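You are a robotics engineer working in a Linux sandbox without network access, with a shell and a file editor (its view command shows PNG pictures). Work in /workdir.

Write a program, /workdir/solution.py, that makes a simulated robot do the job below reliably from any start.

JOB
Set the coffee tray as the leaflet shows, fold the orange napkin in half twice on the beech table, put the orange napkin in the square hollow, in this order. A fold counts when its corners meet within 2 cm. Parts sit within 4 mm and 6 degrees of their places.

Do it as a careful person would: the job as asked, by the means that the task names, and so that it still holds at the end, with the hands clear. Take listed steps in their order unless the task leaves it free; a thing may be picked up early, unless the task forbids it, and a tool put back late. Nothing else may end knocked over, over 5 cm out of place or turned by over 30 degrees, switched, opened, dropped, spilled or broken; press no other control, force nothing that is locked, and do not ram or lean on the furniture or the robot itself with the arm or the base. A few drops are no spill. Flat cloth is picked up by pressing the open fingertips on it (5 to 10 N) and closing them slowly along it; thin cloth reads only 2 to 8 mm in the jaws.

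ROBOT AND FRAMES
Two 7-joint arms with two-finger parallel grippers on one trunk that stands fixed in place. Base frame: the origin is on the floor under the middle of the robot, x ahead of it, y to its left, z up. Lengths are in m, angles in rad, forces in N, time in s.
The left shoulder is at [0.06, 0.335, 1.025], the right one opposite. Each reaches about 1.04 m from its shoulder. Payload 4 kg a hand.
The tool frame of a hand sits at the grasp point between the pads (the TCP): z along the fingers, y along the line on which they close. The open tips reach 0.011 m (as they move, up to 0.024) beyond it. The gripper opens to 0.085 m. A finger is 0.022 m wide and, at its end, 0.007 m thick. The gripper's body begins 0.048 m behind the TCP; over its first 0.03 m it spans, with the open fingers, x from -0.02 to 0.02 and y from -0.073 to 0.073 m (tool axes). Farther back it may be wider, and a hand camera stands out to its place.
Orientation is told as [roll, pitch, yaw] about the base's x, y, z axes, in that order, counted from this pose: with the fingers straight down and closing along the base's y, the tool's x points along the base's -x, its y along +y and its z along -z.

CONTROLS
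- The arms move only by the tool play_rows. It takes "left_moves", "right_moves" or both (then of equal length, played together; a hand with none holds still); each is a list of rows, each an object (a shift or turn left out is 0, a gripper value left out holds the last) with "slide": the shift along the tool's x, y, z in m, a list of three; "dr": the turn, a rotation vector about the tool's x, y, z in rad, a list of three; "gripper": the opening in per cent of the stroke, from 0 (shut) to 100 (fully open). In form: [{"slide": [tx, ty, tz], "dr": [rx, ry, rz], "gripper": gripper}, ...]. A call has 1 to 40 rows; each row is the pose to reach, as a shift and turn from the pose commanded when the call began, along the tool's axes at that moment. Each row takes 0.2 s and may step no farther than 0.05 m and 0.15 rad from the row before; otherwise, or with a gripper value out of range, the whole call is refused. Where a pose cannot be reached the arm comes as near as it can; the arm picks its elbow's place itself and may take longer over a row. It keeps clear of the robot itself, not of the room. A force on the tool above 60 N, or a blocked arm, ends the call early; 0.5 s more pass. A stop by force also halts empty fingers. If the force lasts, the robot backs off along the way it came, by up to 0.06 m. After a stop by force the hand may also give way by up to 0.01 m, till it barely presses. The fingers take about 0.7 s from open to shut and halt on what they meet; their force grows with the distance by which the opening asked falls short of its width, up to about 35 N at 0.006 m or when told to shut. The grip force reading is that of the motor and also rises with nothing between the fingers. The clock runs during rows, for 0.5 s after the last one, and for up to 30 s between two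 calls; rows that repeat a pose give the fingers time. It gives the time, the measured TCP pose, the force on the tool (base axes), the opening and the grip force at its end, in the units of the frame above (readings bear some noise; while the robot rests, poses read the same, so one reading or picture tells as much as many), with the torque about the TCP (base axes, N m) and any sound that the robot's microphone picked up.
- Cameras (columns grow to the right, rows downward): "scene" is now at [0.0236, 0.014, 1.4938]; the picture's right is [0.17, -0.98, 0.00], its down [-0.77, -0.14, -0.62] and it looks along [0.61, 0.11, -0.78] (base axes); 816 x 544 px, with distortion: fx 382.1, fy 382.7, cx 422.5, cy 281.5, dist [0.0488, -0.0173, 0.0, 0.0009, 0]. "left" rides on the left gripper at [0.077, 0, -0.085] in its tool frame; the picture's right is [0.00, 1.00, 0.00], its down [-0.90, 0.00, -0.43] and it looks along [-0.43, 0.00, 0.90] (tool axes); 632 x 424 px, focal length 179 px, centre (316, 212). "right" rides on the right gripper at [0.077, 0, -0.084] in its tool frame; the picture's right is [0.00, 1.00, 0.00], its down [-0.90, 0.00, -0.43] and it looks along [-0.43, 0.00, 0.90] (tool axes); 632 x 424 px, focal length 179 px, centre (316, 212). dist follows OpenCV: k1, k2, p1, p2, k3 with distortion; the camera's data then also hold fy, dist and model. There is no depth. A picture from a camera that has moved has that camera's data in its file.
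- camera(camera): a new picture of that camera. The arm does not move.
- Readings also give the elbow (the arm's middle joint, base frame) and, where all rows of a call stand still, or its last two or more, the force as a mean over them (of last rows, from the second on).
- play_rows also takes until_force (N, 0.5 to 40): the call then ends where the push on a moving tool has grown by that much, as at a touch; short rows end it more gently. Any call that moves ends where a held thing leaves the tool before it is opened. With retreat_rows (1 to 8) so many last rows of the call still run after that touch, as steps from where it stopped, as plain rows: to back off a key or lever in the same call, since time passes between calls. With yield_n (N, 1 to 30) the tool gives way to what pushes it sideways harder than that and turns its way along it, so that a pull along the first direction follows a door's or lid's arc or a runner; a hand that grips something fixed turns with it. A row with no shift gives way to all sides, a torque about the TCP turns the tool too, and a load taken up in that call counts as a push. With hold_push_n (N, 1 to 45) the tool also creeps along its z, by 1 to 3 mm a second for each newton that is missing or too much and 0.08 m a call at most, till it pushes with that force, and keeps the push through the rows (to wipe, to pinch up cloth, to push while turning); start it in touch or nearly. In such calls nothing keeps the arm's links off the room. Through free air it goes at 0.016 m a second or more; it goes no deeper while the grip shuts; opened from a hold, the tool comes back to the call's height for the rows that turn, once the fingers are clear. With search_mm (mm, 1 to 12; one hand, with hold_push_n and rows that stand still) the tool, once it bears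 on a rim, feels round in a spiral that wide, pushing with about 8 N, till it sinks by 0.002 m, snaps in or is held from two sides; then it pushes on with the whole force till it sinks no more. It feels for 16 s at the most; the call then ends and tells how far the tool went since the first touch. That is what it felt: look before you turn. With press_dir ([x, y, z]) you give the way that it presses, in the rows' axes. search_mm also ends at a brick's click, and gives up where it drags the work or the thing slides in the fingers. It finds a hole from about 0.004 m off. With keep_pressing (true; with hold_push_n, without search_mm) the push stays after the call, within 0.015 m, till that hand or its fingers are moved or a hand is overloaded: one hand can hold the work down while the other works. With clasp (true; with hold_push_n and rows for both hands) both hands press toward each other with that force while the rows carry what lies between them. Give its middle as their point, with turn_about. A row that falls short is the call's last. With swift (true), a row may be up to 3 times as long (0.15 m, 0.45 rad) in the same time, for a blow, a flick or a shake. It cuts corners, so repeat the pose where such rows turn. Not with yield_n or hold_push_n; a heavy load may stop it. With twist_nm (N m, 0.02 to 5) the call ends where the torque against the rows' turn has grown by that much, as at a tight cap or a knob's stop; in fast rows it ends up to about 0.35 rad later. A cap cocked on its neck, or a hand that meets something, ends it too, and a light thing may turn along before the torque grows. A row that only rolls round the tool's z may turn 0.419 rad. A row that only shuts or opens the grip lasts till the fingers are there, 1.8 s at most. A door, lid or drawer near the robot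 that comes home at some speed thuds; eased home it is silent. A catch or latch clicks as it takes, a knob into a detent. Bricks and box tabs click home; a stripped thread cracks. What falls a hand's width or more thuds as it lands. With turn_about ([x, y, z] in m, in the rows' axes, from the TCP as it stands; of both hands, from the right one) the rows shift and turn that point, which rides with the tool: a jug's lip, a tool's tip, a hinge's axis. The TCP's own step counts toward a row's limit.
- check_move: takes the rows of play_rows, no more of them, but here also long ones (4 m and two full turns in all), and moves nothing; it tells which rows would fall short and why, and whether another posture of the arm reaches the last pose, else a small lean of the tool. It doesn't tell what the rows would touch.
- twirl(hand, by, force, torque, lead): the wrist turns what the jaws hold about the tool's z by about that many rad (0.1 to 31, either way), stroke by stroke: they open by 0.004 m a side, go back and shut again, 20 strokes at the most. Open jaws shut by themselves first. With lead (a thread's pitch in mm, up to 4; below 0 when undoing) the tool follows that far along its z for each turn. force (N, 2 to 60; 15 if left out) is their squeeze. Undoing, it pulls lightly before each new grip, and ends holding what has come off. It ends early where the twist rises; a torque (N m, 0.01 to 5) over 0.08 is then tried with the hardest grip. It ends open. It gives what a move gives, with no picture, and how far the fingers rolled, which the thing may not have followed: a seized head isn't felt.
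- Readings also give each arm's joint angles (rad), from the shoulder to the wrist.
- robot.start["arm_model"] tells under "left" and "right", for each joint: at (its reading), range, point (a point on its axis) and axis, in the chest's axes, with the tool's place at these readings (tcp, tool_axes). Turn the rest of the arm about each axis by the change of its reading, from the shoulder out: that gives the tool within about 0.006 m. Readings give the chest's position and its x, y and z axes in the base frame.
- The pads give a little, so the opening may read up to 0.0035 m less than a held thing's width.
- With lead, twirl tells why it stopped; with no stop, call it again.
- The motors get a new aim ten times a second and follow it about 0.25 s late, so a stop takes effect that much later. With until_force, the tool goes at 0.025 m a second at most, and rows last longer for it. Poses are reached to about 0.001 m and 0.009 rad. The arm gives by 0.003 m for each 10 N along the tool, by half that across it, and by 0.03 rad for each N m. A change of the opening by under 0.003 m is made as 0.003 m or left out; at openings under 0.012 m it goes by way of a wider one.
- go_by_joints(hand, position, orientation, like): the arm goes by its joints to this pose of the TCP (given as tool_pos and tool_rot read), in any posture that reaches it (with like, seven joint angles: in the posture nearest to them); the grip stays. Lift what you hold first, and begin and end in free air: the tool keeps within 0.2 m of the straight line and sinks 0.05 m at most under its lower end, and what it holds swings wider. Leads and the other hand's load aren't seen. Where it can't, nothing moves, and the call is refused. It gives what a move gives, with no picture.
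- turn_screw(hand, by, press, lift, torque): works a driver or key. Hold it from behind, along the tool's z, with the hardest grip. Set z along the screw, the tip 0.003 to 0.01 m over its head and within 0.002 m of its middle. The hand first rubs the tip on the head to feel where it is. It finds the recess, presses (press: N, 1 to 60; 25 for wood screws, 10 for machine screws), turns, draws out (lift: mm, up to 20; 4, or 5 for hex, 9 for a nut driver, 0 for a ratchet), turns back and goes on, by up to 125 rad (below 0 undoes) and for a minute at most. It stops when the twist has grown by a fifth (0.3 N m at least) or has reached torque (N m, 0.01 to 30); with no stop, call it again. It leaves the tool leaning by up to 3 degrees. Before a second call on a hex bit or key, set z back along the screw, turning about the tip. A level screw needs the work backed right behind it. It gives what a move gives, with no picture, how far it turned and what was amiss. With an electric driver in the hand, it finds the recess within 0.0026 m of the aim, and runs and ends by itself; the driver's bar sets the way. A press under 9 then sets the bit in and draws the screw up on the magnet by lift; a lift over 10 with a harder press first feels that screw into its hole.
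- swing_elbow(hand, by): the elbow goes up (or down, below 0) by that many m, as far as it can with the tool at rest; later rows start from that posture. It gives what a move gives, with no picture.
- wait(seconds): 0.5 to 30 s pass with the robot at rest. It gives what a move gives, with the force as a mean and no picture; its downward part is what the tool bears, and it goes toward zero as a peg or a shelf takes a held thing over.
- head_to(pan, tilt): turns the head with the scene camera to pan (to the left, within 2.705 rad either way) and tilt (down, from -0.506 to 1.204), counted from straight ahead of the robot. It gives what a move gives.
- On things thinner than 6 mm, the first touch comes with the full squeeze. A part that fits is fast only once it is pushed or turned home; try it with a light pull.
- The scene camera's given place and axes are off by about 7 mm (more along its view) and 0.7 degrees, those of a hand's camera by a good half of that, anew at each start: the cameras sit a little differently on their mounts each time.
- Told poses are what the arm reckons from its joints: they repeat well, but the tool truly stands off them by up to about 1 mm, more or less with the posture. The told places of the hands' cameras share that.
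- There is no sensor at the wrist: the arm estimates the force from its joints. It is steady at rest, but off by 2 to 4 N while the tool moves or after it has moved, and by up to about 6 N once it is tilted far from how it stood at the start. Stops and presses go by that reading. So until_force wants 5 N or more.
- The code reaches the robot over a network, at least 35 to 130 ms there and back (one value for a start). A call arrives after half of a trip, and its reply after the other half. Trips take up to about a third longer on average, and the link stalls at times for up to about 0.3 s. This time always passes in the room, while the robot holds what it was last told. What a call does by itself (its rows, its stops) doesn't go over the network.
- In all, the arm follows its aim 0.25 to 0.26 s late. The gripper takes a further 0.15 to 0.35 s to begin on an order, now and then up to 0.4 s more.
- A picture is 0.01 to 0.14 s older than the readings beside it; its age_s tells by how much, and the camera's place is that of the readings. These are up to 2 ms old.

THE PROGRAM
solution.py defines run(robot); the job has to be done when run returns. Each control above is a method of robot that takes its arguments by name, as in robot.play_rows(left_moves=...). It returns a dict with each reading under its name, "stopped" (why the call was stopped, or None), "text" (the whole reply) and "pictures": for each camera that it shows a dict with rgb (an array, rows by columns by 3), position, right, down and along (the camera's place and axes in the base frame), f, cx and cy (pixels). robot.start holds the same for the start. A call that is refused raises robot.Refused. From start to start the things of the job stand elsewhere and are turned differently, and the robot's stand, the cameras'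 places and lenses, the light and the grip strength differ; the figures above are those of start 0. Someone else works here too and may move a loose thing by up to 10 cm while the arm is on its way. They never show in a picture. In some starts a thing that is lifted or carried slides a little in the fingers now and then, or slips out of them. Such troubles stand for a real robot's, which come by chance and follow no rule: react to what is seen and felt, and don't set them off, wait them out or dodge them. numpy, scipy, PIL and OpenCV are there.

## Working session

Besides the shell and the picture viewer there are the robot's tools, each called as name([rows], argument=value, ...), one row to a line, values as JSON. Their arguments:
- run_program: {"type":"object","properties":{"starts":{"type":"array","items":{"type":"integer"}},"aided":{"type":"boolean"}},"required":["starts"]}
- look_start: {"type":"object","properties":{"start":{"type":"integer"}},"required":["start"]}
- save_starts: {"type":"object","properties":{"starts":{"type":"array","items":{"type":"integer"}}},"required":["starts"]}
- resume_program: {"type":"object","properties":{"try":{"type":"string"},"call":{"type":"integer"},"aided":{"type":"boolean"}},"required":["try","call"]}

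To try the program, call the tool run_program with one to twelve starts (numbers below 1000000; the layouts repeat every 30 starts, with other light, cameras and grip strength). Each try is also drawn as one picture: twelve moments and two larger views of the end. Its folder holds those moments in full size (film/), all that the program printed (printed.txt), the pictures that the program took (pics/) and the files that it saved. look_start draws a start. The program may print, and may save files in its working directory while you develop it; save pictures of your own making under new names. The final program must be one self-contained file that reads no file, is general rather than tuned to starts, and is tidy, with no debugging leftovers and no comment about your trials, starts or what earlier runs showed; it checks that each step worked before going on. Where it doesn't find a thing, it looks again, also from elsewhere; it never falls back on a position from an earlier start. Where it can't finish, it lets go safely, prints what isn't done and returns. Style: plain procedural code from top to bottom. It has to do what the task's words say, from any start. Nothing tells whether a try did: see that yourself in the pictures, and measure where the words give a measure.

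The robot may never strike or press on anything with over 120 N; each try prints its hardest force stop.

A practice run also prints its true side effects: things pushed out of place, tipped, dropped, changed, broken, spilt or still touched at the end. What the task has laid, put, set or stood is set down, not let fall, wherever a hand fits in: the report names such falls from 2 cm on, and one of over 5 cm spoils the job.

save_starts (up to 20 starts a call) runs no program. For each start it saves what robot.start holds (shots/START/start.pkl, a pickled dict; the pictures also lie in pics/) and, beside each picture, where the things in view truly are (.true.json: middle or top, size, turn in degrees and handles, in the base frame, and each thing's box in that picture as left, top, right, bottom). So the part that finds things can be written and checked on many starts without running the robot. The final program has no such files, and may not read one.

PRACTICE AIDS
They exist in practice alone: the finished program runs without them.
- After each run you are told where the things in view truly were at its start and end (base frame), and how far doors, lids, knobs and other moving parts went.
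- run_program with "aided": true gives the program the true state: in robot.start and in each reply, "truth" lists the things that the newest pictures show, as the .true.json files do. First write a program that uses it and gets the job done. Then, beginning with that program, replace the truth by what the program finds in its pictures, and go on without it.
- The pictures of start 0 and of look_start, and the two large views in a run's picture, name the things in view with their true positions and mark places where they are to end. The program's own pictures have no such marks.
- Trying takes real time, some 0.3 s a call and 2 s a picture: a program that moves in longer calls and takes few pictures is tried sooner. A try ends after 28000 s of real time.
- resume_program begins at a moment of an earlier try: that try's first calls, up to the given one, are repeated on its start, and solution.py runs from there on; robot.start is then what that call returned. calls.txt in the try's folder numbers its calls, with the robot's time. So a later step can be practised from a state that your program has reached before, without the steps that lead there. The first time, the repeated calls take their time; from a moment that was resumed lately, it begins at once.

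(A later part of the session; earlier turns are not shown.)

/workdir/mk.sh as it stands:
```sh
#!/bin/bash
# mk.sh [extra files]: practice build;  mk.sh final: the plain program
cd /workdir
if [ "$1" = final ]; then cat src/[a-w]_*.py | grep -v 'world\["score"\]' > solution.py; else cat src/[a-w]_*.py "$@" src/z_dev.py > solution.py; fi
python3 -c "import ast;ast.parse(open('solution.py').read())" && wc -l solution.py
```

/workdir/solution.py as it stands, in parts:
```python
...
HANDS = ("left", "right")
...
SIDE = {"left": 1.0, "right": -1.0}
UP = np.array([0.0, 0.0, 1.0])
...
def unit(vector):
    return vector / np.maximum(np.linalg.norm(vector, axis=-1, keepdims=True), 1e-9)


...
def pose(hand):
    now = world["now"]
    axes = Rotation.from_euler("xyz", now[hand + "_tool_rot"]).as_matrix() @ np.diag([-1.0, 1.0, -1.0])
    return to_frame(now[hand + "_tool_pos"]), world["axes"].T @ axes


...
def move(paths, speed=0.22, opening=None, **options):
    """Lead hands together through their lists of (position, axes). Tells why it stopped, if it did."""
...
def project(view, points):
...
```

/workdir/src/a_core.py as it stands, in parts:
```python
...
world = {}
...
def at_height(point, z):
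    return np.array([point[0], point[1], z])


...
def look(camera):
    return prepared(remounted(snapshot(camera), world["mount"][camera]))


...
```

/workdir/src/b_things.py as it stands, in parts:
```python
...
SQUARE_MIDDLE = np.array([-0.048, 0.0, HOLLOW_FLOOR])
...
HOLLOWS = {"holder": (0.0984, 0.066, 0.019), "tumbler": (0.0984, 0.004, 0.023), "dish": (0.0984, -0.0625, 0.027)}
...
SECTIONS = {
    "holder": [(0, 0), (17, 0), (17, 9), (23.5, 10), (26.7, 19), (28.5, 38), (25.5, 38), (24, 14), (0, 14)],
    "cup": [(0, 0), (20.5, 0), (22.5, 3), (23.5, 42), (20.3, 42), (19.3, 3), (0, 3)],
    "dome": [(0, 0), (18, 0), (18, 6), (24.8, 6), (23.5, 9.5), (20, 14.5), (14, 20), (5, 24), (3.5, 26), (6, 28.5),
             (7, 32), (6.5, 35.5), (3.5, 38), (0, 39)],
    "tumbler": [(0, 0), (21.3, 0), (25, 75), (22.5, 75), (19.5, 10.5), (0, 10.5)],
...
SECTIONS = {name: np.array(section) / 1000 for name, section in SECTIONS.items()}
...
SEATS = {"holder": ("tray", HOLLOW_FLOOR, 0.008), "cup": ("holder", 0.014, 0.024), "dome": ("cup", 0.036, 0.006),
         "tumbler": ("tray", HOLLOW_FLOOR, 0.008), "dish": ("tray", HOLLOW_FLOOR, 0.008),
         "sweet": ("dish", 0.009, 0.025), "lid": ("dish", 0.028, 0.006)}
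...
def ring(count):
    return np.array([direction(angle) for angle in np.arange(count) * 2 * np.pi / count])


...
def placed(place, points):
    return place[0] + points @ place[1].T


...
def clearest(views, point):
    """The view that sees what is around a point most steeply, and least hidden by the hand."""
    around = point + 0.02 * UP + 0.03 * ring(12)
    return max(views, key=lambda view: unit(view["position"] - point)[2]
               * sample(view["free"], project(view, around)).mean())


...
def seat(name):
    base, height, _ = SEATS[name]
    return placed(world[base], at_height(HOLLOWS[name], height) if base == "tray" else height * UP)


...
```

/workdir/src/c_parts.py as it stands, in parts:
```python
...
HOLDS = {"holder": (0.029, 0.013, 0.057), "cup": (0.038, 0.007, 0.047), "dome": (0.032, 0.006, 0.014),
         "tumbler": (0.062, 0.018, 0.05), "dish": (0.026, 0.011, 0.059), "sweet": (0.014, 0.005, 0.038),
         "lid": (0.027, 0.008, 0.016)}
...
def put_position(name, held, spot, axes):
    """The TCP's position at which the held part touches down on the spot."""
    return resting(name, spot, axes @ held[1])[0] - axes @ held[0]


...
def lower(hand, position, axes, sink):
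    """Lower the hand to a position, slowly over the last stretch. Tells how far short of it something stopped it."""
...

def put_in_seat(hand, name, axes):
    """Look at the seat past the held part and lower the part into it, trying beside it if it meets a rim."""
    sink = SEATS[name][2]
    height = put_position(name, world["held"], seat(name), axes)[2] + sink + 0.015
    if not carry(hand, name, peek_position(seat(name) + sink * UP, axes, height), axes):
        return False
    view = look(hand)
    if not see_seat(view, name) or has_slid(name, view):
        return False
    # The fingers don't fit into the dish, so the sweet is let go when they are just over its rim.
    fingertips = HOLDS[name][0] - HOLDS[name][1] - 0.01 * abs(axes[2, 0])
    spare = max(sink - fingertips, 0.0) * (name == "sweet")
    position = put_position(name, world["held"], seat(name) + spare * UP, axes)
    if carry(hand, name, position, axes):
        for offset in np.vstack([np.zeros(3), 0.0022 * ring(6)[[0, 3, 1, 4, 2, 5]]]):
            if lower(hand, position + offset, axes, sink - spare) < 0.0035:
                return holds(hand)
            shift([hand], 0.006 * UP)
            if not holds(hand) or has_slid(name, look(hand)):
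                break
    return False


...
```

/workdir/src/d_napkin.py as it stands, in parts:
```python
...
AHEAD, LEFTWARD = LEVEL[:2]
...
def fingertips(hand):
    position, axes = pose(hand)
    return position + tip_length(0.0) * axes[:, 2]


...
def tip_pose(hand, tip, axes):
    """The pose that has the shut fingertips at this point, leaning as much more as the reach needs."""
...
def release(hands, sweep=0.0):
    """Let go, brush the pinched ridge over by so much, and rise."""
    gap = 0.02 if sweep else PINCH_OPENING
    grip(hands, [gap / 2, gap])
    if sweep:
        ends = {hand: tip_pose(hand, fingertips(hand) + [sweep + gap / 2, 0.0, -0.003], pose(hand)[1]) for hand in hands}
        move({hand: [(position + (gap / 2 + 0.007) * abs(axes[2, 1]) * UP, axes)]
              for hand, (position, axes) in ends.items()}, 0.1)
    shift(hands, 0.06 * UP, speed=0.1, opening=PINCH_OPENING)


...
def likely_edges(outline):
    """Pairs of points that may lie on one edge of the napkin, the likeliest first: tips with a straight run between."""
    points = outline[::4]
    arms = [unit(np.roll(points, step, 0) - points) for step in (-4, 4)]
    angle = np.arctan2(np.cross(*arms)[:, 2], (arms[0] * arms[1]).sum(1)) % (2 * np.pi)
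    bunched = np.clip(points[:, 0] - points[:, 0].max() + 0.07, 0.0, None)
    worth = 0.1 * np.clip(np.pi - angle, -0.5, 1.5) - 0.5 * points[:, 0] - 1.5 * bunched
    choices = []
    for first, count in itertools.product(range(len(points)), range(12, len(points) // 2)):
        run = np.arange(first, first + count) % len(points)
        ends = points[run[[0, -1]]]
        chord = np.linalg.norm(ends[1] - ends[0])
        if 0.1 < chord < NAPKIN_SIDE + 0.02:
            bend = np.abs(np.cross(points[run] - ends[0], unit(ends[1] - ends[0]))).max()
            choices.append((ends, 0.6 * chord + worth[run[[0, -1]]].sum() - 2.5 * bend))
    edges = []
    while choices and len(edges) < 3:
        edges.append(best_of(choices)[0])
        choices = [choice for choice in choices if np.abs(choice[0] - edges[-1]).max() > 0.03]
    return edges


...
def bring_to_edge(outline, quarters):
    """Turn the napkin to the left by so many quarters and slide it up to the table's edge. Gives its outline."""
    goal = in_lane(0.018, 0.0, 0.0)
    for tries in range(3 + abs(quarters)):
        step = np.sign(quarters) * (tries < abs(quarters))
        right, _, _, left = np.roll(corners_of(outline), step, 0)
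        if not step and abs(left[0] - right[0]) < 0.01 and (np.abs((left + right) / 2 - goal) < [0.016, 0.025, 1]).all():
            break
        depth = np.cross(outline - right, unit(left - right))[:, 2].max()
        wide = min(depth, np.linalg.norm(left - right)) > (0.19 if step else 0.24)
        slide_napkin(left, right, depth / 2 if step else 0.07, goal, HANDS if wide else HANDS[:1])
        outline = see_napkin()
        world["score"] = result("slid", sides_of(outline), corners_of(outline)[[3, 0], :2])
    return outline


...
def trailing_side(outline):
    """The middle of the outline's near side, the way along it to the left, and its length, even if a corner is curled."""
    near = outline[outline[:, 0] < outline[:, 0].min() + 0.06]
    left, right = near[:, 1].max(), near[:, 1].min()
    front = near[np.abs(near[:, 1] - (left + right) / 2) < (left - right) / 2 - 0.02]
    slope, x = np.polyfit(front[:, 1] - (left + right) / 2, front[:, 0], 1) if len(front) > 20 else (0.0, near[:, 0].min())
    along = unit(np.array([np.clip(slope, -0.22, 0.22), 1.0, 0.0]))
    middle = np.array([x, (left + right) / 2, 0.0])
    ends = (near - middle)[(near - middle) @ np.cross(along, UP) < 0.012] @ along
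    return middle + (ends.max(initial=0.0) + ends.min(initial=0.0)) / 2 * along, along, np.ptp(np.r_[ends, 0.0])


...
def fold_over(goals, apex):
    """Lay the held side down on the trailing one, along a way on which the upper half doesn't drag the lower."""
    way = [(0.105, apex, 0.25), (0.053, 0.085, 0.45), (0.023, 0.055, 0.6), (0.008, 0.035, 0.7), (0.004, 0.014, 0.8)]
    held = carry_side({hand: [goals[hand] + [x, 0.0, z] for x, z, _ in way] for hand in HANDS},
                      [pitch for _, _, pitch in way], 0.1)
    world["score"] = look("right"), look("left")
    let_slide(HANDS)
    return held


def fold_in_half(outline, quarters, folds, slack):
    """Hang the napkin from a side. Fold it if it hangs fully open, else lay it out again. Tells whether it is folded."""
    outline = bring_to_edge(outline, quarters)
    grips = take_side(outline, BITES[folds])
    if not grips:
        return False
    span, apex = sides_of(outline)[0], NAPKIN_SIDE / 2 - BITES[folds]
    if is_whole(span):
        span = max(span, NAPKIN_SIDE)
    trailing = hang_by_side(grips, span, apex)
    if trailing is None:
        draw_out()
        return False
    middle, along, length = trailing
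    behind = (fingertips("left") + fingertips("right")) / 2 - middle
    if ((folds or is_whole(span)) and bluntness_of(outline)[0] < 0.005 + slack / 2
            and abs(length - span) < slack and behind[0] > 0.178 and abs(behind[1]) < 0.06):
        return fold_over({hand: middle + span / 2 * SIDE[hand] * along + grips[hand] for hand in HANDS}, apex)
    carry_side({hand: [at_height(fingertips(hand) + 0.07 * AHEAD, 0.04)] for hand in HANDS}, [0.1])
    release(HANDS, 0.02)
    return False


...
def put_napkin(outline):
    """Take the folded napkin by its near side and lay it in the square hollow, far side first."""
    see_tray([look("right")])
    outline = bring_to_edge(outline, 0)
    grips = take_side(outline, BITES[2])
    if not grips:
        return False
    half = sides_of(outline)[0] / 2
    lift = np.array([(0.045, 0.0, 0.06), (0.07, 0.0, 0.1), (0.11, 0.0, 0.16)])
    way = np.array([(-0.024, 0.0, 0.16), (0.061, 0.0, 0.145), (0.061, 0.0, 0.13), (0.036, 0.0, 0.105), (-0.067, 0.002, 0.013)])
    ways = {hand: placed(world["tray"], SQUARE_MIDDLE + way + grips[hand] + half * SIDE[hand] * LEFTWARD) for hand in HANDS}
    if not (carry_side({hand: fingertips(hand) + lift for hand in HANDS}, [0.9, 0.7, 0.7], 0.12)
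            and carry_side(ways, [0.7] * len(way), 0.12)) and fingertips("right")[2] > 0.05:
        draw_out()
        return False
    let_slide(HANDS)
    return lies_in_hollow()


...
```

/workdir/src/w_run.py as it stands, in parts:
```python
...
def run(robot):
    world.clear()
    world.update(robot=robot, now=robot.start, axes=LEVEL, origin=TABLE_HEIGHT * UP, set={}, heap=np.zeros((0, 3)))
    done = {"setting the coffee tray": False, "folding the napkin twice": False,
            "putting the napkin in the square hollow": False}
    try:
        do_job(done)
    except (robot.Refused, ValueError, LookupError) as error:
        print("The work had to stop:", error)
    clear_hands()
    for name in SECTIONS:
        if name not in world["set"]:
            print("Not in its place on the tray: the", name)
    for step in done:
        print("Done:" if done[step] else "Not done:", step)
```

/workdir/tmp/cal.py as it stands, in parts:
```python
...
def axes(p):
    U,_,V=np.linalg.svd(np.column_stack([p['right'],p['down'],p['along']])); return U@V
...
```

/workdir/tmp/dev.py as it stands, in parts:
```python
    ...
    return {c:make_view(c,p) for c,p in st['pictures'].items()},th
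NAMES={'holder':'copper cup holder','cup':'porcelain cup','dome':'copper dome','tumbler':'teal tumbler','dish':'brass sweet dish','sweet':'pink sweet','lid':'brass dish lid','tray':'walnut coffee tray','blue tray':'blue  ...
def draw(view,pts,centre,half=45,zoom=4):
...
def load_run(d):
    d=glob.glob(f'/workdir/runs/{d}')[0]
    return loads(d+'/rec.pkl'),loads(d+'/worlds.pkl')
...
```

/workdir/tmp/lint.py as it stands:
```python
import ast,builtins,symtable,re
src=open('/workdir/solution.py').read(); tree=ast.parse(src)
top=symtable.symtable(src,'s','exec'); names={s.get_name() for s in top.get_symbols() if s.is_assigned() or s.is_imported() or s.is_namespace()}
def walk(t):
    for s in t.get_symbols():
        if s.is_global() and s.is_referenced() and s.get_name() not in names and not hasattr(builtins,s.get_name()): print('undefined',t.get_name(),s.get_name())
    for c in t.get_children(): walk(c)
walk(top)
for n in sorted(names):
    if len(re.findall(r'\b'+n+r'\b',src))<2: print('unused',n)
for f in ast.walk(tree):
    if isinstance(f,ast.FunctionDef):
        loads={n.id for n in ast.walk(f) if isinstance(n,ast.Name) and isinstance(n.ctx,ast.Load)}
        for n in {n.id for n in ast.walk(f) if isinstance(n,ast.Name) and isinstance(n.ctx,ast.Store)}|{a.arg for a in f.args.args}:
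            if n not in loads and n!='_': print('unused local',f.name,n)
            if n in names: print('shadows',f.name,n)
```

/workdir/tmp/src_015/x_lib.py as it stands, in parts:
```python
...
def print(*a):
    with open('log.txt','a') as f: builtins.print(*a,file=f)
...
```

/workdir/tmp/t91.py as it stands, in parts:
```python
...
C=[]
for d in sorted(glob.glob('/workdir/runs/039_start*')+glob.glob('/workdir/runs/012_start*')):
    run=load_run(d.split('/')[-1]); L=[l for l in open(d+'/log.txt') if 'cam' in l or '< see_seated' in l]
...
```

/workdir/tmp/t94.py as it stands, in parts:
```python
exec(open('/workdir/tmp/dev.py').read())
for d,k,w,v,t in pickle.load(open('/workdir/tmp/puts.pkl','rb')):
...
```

```bash
cd /workdir && cat > tmp/q.py <<'E'
exec(open('/workdir/tmp/dev.py').read())
A=[]
for d in sorted(glob.glob('runs/039_start*')+glob.glob('runs/041_start*')):
    run=load_run(d[5:]); r=run[0]; th={}; 
    for n,kw,o in r: th.update({t['name']:t for t in o.get('truth') or []})
    T=th['walnut coffee tray']; c=np.array(T['centre']); out=[]
    if th[NAMES['dish']]['centre'][1]>0.2: continue
    v=[]
    for nme in SECTIONS:
        t=th[NAMES[nme]]; b=SEATS[nme][0]
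        rel=np.subtract(t['centre'],th[NAMES[b]]['centre'])-(at_height(HOLLOWS[nme],0) if b=='tray' else 0)
        v.append(1000*rel[:2])
    # what the program saw of the base against the hollow, at the last lowering of each part
    seen={}
    cur=None
    for k,f,w in run[1]:
        if f=='lower':
            world.clear(); world.update(w)
            nme=next(n for n in SECTIONS if n not in w['set']) if len(w['set'])<7 else None
            if nme and SEATS[nme][0]!='tray':
                b=nme
                while SEATS[b][0]!='tray': b=SEATS[b][0]
                seen[nme]=(1000*(seat(nme)-seat(b))[:2]).round(1).tolist()
    A.append(v); print(d[5:].ljust(12),np.round(v,1).tolist(),seen)
A=np.array(A); print(A.mean(0).round(1).tolist()); print(A.std(0).round(1).tolist())
B=(A-A.mean(0)).transpose(1,0,2).reshape(7,-1); print(np.corrcoef(B).round(2))
E
python3 tmp/q.py | sed 's/, /,/g; s/\.0\b//g'
```

```text
039_start12  [[-0.4,1],[1,0],[0,0],[-0.4,0],[-0.4,0.5],[2,0],[-1,0]] {'cup': [0.8,-0],'dome': [0.8,0.3],'sweet': [-0.3,0.1],'lid': [0.2,0.4]}
039_start15  [[-0.4,0],[0,0],[1,0],[-0.4,0],[-0.4,-0.5],[1,-3],[0,-1]] {'cup': [0.6,-0.4],'dome': [0.6,-0.4],'sweet': [0.4,-0.6],'lid': [-0.3,-0.8]}
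039_start16  [[-0.4,1],[-1,1],[0,1],[-0.4,0],[0.6,-0.5],[-1,1],[-1,1]] {'cup': [-0.1,-0.3],'dome': [0.1,0.6],'sweet': [-0.1,0.4],'lid': [0.8,0.5]}
039_start18  [[-0.4,-1],[0,-1],[0,-1],[0.6,-1],[-1.4,-0.5],[1,-1],[1,-1]] {'cup': [-0.4,-0.4],'dome': [0.1,-2],'sweet': [-1.2,-1.1],'lid': [-1.3,-0.8]}
039_start2   [[-0.4,1],[-1,0],[0,1],[-0.4,1],[0.6,0.5],[0,0],[0,0]] {'cup': [0.1,0.2],'dome': [-0.5,0.3],'sweet': [0.5,0.4],'lid': [0.8,0.2]}
039_start20  [[-1.4,-1],[0,-1],[1,0],[-0.4,-1],[0.6,-0.5],[0,0],[0,0]] {'cup': [-0.7,-0.6],'dome': [-0.9,-1.5],'sweet': [0.3,-0.7],'lid': [0.1,-0.6]}
039_start21  [[-0.4,1],[-1,1],[-1,0],[-1.4,1],[-0.4,1.5],[0,0],[-1,0]] {'cup': [0.2,0.1],'dome': [-0.4,1.1],'sweet': [-0.5,1.5],'lid': [-0.3,0.5]}
039_start23  [[-0.4,0],[1,0],[0,0],[-1.4,0],[0.6,0.5],[-1,0],[0,1]] {'cup': [-0.2,0.1],'dome': [0.2,0.3],'sweet': [0.2,0.2],'lid': [0.2,0.2]}
039_start24  [[-0.4,0],[-1,0],[0,0],[-0.4,1],[-1.4,0.5],[1,1],[-1,0]] {'cup': [-0.7,0],'dome': [-1.1,-0.4],'sweet': [-1,0],'lid': [-0.6,-0.4]}
039_start4   [[-1.4,0],[0,2],[-1,0],[0.6,1],[-0.4,1.5],[-1,0],[0,0]] {'cup': [-1,0.3],'dome': [-0.9,1.1],'sweet': [-0.1,0.8],'lid': [-0.4,1]}
039_start7   [[-0.4,1],[1,1],[1,1],[-0.4,1],[-0.4,0.5],[1,0],[0,1]] {'cup': [-0.2,0.6],'dome': [0.6,1.3],'sweet': [-0.6,1.2],'lid': [0.6,1.4]}
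039_start9   [[-1.4,1],[0,0],[-1,1],[0.6,0],[0.6,0.5],[0,0],[0,1]] {'cup': [-0.5,0.8],'dome': [-0.9,0.7],'sweet': [0.5,0.6],'lid': [0.8,0.3]}
041_start20  [[-0.4,-1],[1,-1],[1,0],[-0.4,0],[0.6,-0.5],[0,0],[0,-1]] {'cup': [0.1,-0.5],'dome': [0.7,-1.6],'sweet': [0.2,-0.6],'lid': [0.1,-0.7]}
041_start23  [[0.6,1],[1,0],[0,1],[-1.4,0],[-0.4,0.5],[1,1],[1,0]] {'cup': [0,0.5],'dome': [1.4,0.7],'sweet': [-1.3,0.6],'lid': [-0.6,0.3]}
041_start25  [[-1.4,0],[-1,0],[0,1],[-0.4,1],[0.6,-0.5],[0,0],[0,0]] {'cup': [-1.1,-0],'dome': [-2,0.3],'sweet': [0.4,0.2],'lid': [0.7,-0.1]}
041_start27  [[-1.4,0],[0,0],[0,1],[0.6,-1],[0.6,-0.5],[3,0],[0,1]] {'cup': [-1.3,-0.1],'dome': [-0.6,-0.1],'sweet': [0.5,-0.5],'lid': [1,-0.2]}
041_start28  [[-1.4,0],[0,1],[0,0],[-0.4,0],[-0.4,0.5],[0,1],[0,1]] {'cup': [-0.7,-0.1],'dome': [-0.3,0.8],'sweet': [-0.1,1.6],'lid': [0.6,1.4]}
041_start29  [[-0.4,1],[0,1],[0,1],[-0.4,1],[-0.4,1.5],[0,1],[0,1]] {'cup': [0.5,0.7],'dome': [0.2,1.7],'sweet': [-0.4,2.6],'lid': [0.5,2.3]}
041_start35  [[-0.4,0],[0,0],[0,1],[-0.4,1],[-1.4,1.5],[0,2],[1,1]] {'cup': [-0.5,0.4],'dome': [0.2,0.7],'sweet': [-0.4,1],'lid': [-0.9,1.2]}
041_start38  [[-0.4,0],[0,1],[0,-1],[-0.4,-1],[-0.4,1.5],[0,0],[1,0]] {'cup': [-0,-0],'dome': [-0.1,0.5],'sweet': [-0.1,0.7],'lid': [0.3,1.2]}
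041_start49  [[-0.4,1],[-1,0],[1,0],[-0.4,0],[1.6,0.5],[0,0],[0,0]] {'cup': [-0.2,0.8],'dome': [-0.7,0.4],'sweet': [0.6,0],'lid': [0.5,-0.1]}
[[-0.6,0.3],[-0,0.2],[0.1,0.3],[-0.4,0.2],[-0.1,0.4],[0.3,0.1],[0,0.2]]
[[0.5,0.7],[0.7,0.7],[0.6,0.6],[0.6,0.7],[0.8,0.7],[0.9,0.9],[0.6,0.7]]
[[1.   0.38 0.4  0.06 0.11 0.16 0.33]
 [0.38 1.   0.18 0.2  0.25 0.23 0.39]
 [0.4  0.18 1.   0.21 0.1  0.3  0.37]
 [0.06 0.2  0.21 1.   0.24 0.27 0.17]
 [0.11 0.25 0.1  0.24 1.   0.1  0.07]
 [0.16 0.23 0.3  0.27 0.1  1.   0.32]
 [0.33 0.39 0.37 0.17 0.07 0.32 1.  ]]
```

```bash
cd /workdir && cat > tmp/q.py <<'E'
import glob,re,numpy as np
out=[]
for f in sorted(glob.glob('runs/0*/log.txt')):
    T={}
    for l in open(f):
        m=re.match(r'\s*TRUE (pink sweet|brass sweet dish) \[\s*(\S+)\s+(\S+?)\s*\] foot (\S+) tilt (\S+)',l)
        if m: T[m[1]]=np.array([float(m[2]),float(m[3]),float(m[4]),float(m[5])/1000])
        if '< see_seated sweet' in l and len(T)==2:
            d=1000*(T['pink sweet']-T['brass sweet dish']); m=re.search(r'\(\[(.*?)\], \[(.*?)\], (\S+)\)',l)
            s=1000*np.array(eval(m[1]))[:2] if m else np.zeros(2)
            out.append((round(np.hypot(*d[:2]),1),f[5:-8],d.round(1).tolist(),s.round(1).tolist(),m[3] if m else ''))
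print(len(out))
for o in sorted(out)[-22:]: print(*o)
print('seen errors', sorted(round(float(np.hypot(*(np.array(o[2][:2])-o[3]))),1) for o in out if o[0]<8))
for o in sorted(out,key=lambda o:np.hypot(*(np.array(o[2][:2])-o[3])))[-8:]: print(*o)
E
python3 tmp/q.py
```

```text
29
0.0 041_start49 [0.0, 0.0, 9.0, 0.0] [0.2, 1.9] 0.5278
1.0 012_start0 [0.0, 1.0, 9.0, 0.0] [-0.8, -1.6] 0.4722
1.0 012_start11 [0.0, 1.0, 9.0, 0.0] [-0.8, 3.0] 0.5000
1.0 012_start4 [0.0, 1.0, 9.0, 0.0] [-1.6, 2.0] 0.3611
1.0 012_start7 [-1.0, 0.0, 9.0, 0.0] [-3.2, 2.0] 0.4074
1.0 012_start9 [0.0, 1.0, 9.0, 0.0] [-1.1, -0.4] 0.4907
1.0 039_start23 [-1.0, 0.0, 9.0, 0.0] [-1.0, -1.3] 0.5463
1.0 039_start24 [0.0, 1.0, 9.0, 0.0] [-0.9, -0.4] 0.4537
1.0 039_start4 [-1.0, 0.0, 9.0, 0.0] [-1.0, -1.1] 0.3704
1.0 039_start7 [1.0, 0.0, 9.0, 0.0] [-1.7, -0.5] 0.3519
1.0 041_start23 [0.0, 1.0, 9.0, 0.0] [-0.8, -0.3] 0.4722
1.0 041_start29 [0.0, 1.0, 9.0, 0.0] [-0.2, 0.6] 0.3426
1.4 012_start15 [1.0, -1.0, 9.0, 0.0] [0.6, -3.9] 0.4630
1.4 012_start2 [-1.0, 1.0, 9.0, 0.0] [-3.2, 0.8] 0.4537
1.4 012_start8 [-1.0, 1.0, 9.0, 0.0] [-1.5, 0.1] 0.4537
1.4 039_start16 [-1.0, 1.0, 9.0, 0.0] [-2.4, 0.1] 0.3611
1.4 039_start18 [1.0, -1.0, 9.0, 0.0] [-1.6, 2.1] 0.3981
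1.4 041_start28 [1.0, 1.0, 9.0, 0.0] [-0.1, 2.6] 0.4167
2.0 039_start12 [2.0, 0.0, 9.0, 0.0] [2.7, -1.9] 0.4074
2.0 041_start35 [0.0, 2.0, 9.0, 0.0] [-2.7, 1.6] 0.4537
3.0 041_start27 [3.0, 0.0, 9.0, 0.0] [3.3, -2.1] 0.4352
3.2 039_start15 [1.0, -3.0, 9.0, 0.0] [0.3, -4.3] 0.3981
seen errors [0.4, 1.0, 1.1, 1.1, 1.1, 1.3, 1.5, 1.5, 1.7, 1.7, 1.8, 1.8, 1.9, 1.9, 1.9, 2.0, 2.1, 2.1, 2.2, 2.2, 2.5, 2.6, 2.7, 2.7, 2.7, 2.7, 2.9, 3.0, 4.0]
0.0 041_start38 [0.0, 0.0, 9.0, 0.0] [-2.5, 0.8] 0.4537
0.0 041_start20 [0.0, 0.0, 9.0, 0.0] [-0.2, -2.7] 0.5185
1.0 012_start0 [0.0, 1.0, 9.0, 0.0] [-0.8, -1.6] 0.4722
2.0 041_start35 [0.0, 2.0, 9.0, 0.0] [-2.7, 1.6] 0.4537
1.0 039_start7 [1.0, 0.0, 9.0, 0.0] [-1.7, -0.5] 0.3519
1.4 012_start15 [1.0, -1.0, 9.0, 0.0] [0.6, -3.9] 0.4630
1.0 012_start7 [-1.0, 0.0, 9.0, 0.0] [-3.2, 2.0] 0.4074
1.4 039_start18 [1.0, -1.0, 9.0, 0.0] [-1.6, 2.1] 0.3981
```

```bash
cd /workdir && python3 - <<'E'
import re
def sub(f,a,b):
    s=open(f).read(); assert s.count(a)==1,(f,a,s.count(a)); open(f,'w').write(s.replace(a,b))
B,C,D,W='src/b_things.py','src/c_parts.py','src/d_napkin.py','src/w_run.py'
sub(B,'''    around = point + 0.02 * UP + 0.03 * ring(12)
''','''    circle = point + 0.02 * UP + 0.03 * ring(12)
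''')
sub(B,'project(view, around)','project(view, circle)')
sub(C,'''def put_in_seat(hand, name, axes):''','''def aim_for(name):
    """The seat, drawn toward the middle of the hollow under it, so that the play of stacked parts doesn't add up."""
    middles = placed(world["tray"], np.array(list(HOLLOWS.values())))
    offset = min((middles - seat(name)) * [1, 1, 0], key=np.linalg.norm)
    return seat(name) + np.clip(offset / 2, -0.0007, 0.0007)


def put_in_seat(hand, name, axes):''')
sub(C,'''    fingertips = HOLDS[name][0] - HOLDS[name][1] - 0.01 * abs(axes[2, 0])
    spare = max(sink - fingertips, 0.0) * (name == "sweet")
    position = put_position(name, world["held"], seat(name) + spare * UP, axes)''','''    below_tips = HOLDS[name][0] - HOLDS[name][1] - 0.01 * abs(axes[2, 0])
    spare = max(sink - below_tips, 0.0) * (name == "sweet")
    position = put_position(name, world["held"], aim_for(name) + spare * UP, axes)''')
sub(D,'''        run = np.arange(first, first + count) % len(points)
        ends = points[run[[0, -1]]]''','''        arc = np.arange(first, first + count) % len(points)
        ends = points[arc[[0, -1]]]''')
sub(D,'np.cross(points[run] - ends[0]','np.cross(points[arc] - ends[0]')
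sub(D,'worth[run[[0, -1]]]','worth[arc[[0, -1]]]')
sub(D,'''        ends = {hand: tip_pose(hand, fingertips(hand) + [sweep + gap / 2, 0.0, -0.003], pose(hand)[1]) for hand in hands}
''','''        stroke = np.array([sweep + gap / 2, 0.0, -0.003])
        ends = {hand: tip_pose(hand, fingertips(hand) + stroke, pose(hand)[1]) for hand in hands}
''')
sub(D,'''        if not step and abs(left[0] - right[0]) < 0.01 and (np.abs((left + right) / 2 - goal) < [0.016, 0.025, 1]).all():
''','''        miss = np.abs((left + right) / 2 - goal)
        if not step and abs(left[0] - right[0]) < 0.01 and miss[0] < 0.016 and miss[1] < 0.025:
''')
sub(D,'''    """The middle of the outline's near side, the way along it to the left, and its length, even if a corner is curled."""
''','''    """The near side's middle, the way along it to the left, and its length, even if a corner is curled."""
''')
sub(D,'''    left, right = near[:, 1].max(), near[:, 1].min()
    front = near[np.abs(near[:, 1] - (left + right) / 2) < (left - right) / 2 - 0.02]
    slope, x = np.polyfit(front[:, 1] - (left + right) / 2, front[:, 0], 1) if len(front) > 20 else (0.0, near[:, 0].min())
    along = unit(np.array([np.clip(slope, -0.22, 0.22), 1.0, 0.0]))
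    middle = np.array([x, (left + right) / 2, 0.0])
''','''    y, half = (near[:, 1].max() + near[:, 1].min()) / 2, np.ptp(near[:, 1]) / 2
    front = near[np.abs(near[:, 1] - y) < half - 0.02]
    slope, x = np.polyfit(front[:, 1] - y, front[:, 0], 1) if len(front) > 20 else (0.0, near[:, 0].min())
    middle, along = np.array([x, y, 0.0]), unit(np.array([np.clip(slope, -0.22, 0.22), 1.0, 0.0]))
''')
sub(D,'''    """Hang the napkin from a side. Fold it if it hangs fully open, else lay it out again. Tells whether it is folded."""''',
'''    """Hang the napkin from a side; fold it if it hangs fully open, else lay it out. Tells whether it is folded."""''')
sub(D,'''    way = np.array([(-0.024, 0.0, 0.16), (0.061, 0.0, 0.145), (0.061, 0.0, 0.13), (0.036, 0.0, 0.105), (-0.067, 0.002, 0.013)])
    ways = {hand: placed(world["tray"], SQUARE_MIDDLE + way + grips[hand] + half * SIDE[hand] * LEFTWARD) for hand in HANDS}
''','''    way = SQUARE_MIDDLE + [(-0.024, 0.0, 0.16), (0.061, 0.0, 0.145), (0.061, 0.0, 0.13), (0.036, 0.0, 0.105),
                           (-0.067, 0.002, 0.013)]
    ways = {hand: placed(world["tray"], way + grips[hand] + half * SIDE[hand] * LEFTWARD) for hand in HANDS}
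''')
sub(W,'except (robot.Refused, ValueError, LookupError) as error:','except (robot.Refused, cv2.error, ValueError, LookupError, TypeError) as error:')
E
./mk.sh final; awk 'length>120{print FILENAME": "FNR": "length}' solution.py; python3 tmp/lint.py | grep -v 'name$\|section$'; cat tmp/fake2.py
```

```text
1854 solution.py
solution.py: 1677: 123
exec(open('/workdir/tmp/fake.py').read().split("exec(sys.argv[2])")[0])
V={'two': 1, 'ahead': 0, 'press': 10, 'depth': 0.045}
def result(*a): pass
def late(): return False
Fake.Refused=ValueError
def gbj(s,hand,position,orientation,like):
    now=dict(world['now']); now[hand+'_tool_pos']=position; now[hand+'_tool_rot']=orientation; return now
Fake.go_by_joints=gbj
exec(sys.argv[2])
```

```bash
cd /workdir && sed -n 1674,1682p solution.py; cat tmp/fake.py
```

```text
def let_slide(hands):
    """Open a little, draw the fingers back from under the side that they held, and rise."""
    shift(hands, 0.004 * UP, speed=0.01, opening=0.017)
    move({hand: [(pose(hand)[0] - 0.015 * AHEAD - length * pose(hand)[1][:, 2], pose(hand)[1]) for length in (0.02, 0.045)]
          for hand in hands}, 0.1, opening=0.017)
    move({hand: [tip_pose(hand, fingertips(hand) + [0.04, 0.07 * SIDE[hand], 0.12], edge_axes(LEANS[hand] / 2, 0.2))]
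          for hand in hands})


# dry run of the cloth code on a stand-in robot that replays pictures of an earlier try
exec(open('/workdir/tmp/strip.py').read().split("if __name__")[0])
run=load_run(sys.argv[1]); G=groups(run)
V=dict(gap=0.02, sweep=0.055, skew=1, over=0.02, pitch=0.6, push=5)
def log(*a): print(*a)
class Fake:
    def play_rows(s,**kw):
        now=dict(world['now'])
        for h in HANDS:
            if h+'_moves' not in kw: continue
            rows=kw[h+'_moves']; assert 1<=len(rows)<=40; last=(np.zeros(3),np.eye(3))
            for r in rows:
                cur=np.array(r.get('slide',[0,0,0.])),turn(r.get('dr',[0,0,0.])); assert np.linalg.norm(cur[0]-last[0])<=0.05 and Rotation.from_matrix(last[1].T@cur[1]).magnitude()<=0.15; last=cur
                if 'gripper' in r: assert 0<=r['gripper']<=100; now[h+'_width']=max(0.0025,r['gripper']*STROKE/100)
            A=Rotation.from_euler('xyz',now[h+'_tool_rot']).as_matrix()@np.diag([-1.,1,-1])
            now[h+'_tool_pos']=np.array(now[h+'_tool_pos'])+A@last[0]; now[h+'_tool_rot']=Rotation.from_matrix(A@last[1]@np.diag([-1.,1,-1])).as_euler('xyz')
        now['stopped']=None; world['now']=now
        if VERB: print('   ',*[f"{h[0]} {(fingertips(h)*1e3).round().astype(int)} h{heading_of(pose(h)[1][:,0]):.1f} z{pose(h)[1][:2,2].round(2)} {'' if reaches(h,*pose(h)) else 'FAR'}" for h in HANDS if h+'_moves' in kw])
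        return now
def at(k):
    g=min(G,key=lambda g:abs(g[0]-k)); restore(run,max(g[-1],40)); W=[view_at(run,j) for j in g]; world['now']=run[0][g[-1]-1][2]; world['robot']=Fake(); world['heap']=np.zeros((0,3))
    globals()['look']=lambda h:W[0]
    return napkin_outline(W)
VERB=0
exec(sys.argv[2])
```

```bash
cd /workdir && python3 - <<'E'
def sub(f,a,b):
    s=open(f).read(); assert s.count(a)==1,(f,a,s.count(a)); open(f,'w').write(s.replace(a,b))
sub('src/d_napkin.py','''    move({hand: [(pose(hand)[0] - 0.015 * AHEAD - length * pose(hand)[1][:, 2], pose(hand)[1]) for length in (0.02, 0.045)]
          for hand in hands}, 0.1, opening=0.017)
''','''    move({hand: [(position - 0.015 * AHEAD - length * axes[:, 2], axes) for length in (0.02, 0.045)]
          for hand, (position, axes) in zip(hands, map(pose, hands))}, 0.1, opening=0.017)
''')
E
./mk.sh final; cat > tmp/replay.py <<'E'
# replay a recorded try through solution.py and compare the calls
import sys,pickle,numpy as np,cv2,importlib.util,time
sp=importlib.util.spec_from_file_location('s','/workdir/solution.py'); S=importlib.util.module_from_spec(sp); sp.loader.exec_module(S)
rec=[]
with open(f'/workdir/runs/{sys.argv[1]}/rec.pkl','rb') as fh:
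    while True:
        try: rec.append(pickle.load(fh))
        except EOFError: break
def dec(o): return {**o,'pictures':{c:{**p,'rgb':cv2.imdecode(p['rgb'],1)} for c,p in o['pictures'].items()}}
class Off(BaseException): pass
class R:
    class Refused(Exception): pass
    start=dec(rec[0][2]); k=0
    def __getattr__(s,n):
        def call(**kw):
            if R.k+1>=len(rec): raise Off('end of record')
            m,kw0,o=rec[R.k+1]
            if n=='go_by_joints' and m!=n: raise R.Refused()
            R.k+=1
            if m!=n or set(kw)!=set(kw0): raise Off(f'{R.k}: {n} {list(kw)} vs {m} {list(kw0)}')
            for h in ('left_moves','right_moves'):
                if h in kw:
                    d=np.abs(np.subtract(kw[h][-1].get('slide',0),kw0[h][-1].get('slide',0))).max()
                    if d>1e-4 or len(kw[h])!=len(kw0[h]): print(R.k,h,len(kw[h]),len(kw0[h]),'%.1f'%(1000*d),end='; ')
            return dec(o)
        return call
t=time.time()
try: S.run(R())
except Off as e: print('OFF',e)
print(R.k,len(rec)-1,round(time.time()-t))
E
python3 tmp/replay.py 041_start20 & python3 tmp/replay.py 041_start29; wait
```

```text
1854 solution.py
95 right_moves 10 10 0.3; 96 right_moves 2 2 0.3; 97 right_moves 1 1 0.3; 98 right_moves 15 15 0.3; 134 right_moves 7 7 0.8; 135 right_moves 2 2 0.8; 136 right_moves 1 1 0.8; 137 right_moves 6 6 0.8; 251 right_moves 7 7 0.3; 252 right_moves 2 2 0.3; 253 right_moves 1 1 0.3; 254 right_moves 6 6 0.3; 290 right_moves 7 7 0.4; 291 right_moves 2 2 0.4; 292 right_moves 1 1 0.4; 293 right_moves 6 6 0.4; OFF 398: play_rows ['left_moves', 'right_moves'] vs wait ['seconds']
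398 513 14
95 right_moves 10 10 0.3; 96 right_moves 2 2 0.3; 97 right_moves 1 1 0.3; 98 right_moves 15 15 0.3; 134 right_moves 8 8 0.6; 135 right_moves 2 2 0.6; 136 right_moves 1 1 0.6; 137 right_moves 6 6 0.6; 251 right_moves 7 7 0.6; 252 right_moves 2 2 0.6; 253 right_moves 1 1 0.6; 254 right_moves 7 7 0.6; 290 right_moves 7 7 0.6; 291 right_moves 2 2 0.6; 292 right_moves 1 1 0.6; 293 right_moves 5 5 0.6; OFF 442: play_rows ['left_moves', 'right_moves'] vs wait ['seconds']
442 551 15
```

```bash
cd /workdir && python3 - <<'E'
def sub(f,a,b):
    s=open(f).read(); assert s.count(a)==1,(f,a,s.count(a)); open(f,'w').write(s.replace(a,b))
sub('src/d_napkin.py','''    world["score"] = look("right"), look("left")
''','''    world["now"] = world["robot"].wait(seconds=1.5)
''')
sub('src/d_napkin.py','''    """Lay the held side down on the trailing one, along a way on which the upper half doesn't drag the lower."""''',
'''    """Lay the held side on the trailing one without dragging the lower half, let the cloth settle and let go."""''')
sub('tmp/replay.py',"            R.k+=1\n","            R.k+=1\n            if kw.get('seconds')==1.5 and kw0.get('seconds')==0.5: R.k+=3; return dec(rec[R.k-1][2])\n")
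E
./mk.sh final; python3 tmp/replay.py 041_start20 | sed 's/.*; //' & python3 tmp/replay.py 041_start35 | sed 's/.*; //'; wait; grep -n 'score"\]' src/[a-w]_*.py | cut -c1-140
```

```text
1855 solution.py
Done: setting the coffee tray
Done: folding the napkin twice
Done: putting the napkin in the square hollow
513 513 16
Done: setting the coffee tray
Done: folding the napkin twice
Done: putting the napkin in the square hollow
672 672 23
src/b_things.py:124:    world["score"] = score
src/c_parts.py:272:    world["score"] = (clear & found & (np.linalg.norm(now - edges, axis=1) < 1.1)).sum() / clear.sum()
src/c_parts.py:351:    world["score"] = share
src/c_parts.py:415:    world["score"] = world[name][0] - seat(name), world[name][1][:2, 2], score
src/d_napkin.py:279:    world["score"] = sides, blunt, area_share(outline)
src/d_napkin.py:435:        world["score"] = result("slid", sides_of(outline), corners_of(outline)[[3, 0], :2])
src/d_napkin.py:498:        world["score"] = log("RESULT trail", (1000 * middle[:2]).round(), round(along[0], 3), round(1000 * length), "of"
src/d_napkin.py:541:    world["score"] = result("fold%d" % folds, sides_of(outline), excess)
src/d_napkin.py:571:    world["score"] = log("RESULT put, outside", round(1000 * outside_by(world["tray"], SQUARE_SIZE, outline, SQUARE_MIDD
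src/d_napkin.py:581:        world["score"] = late() and 1 / 0
```

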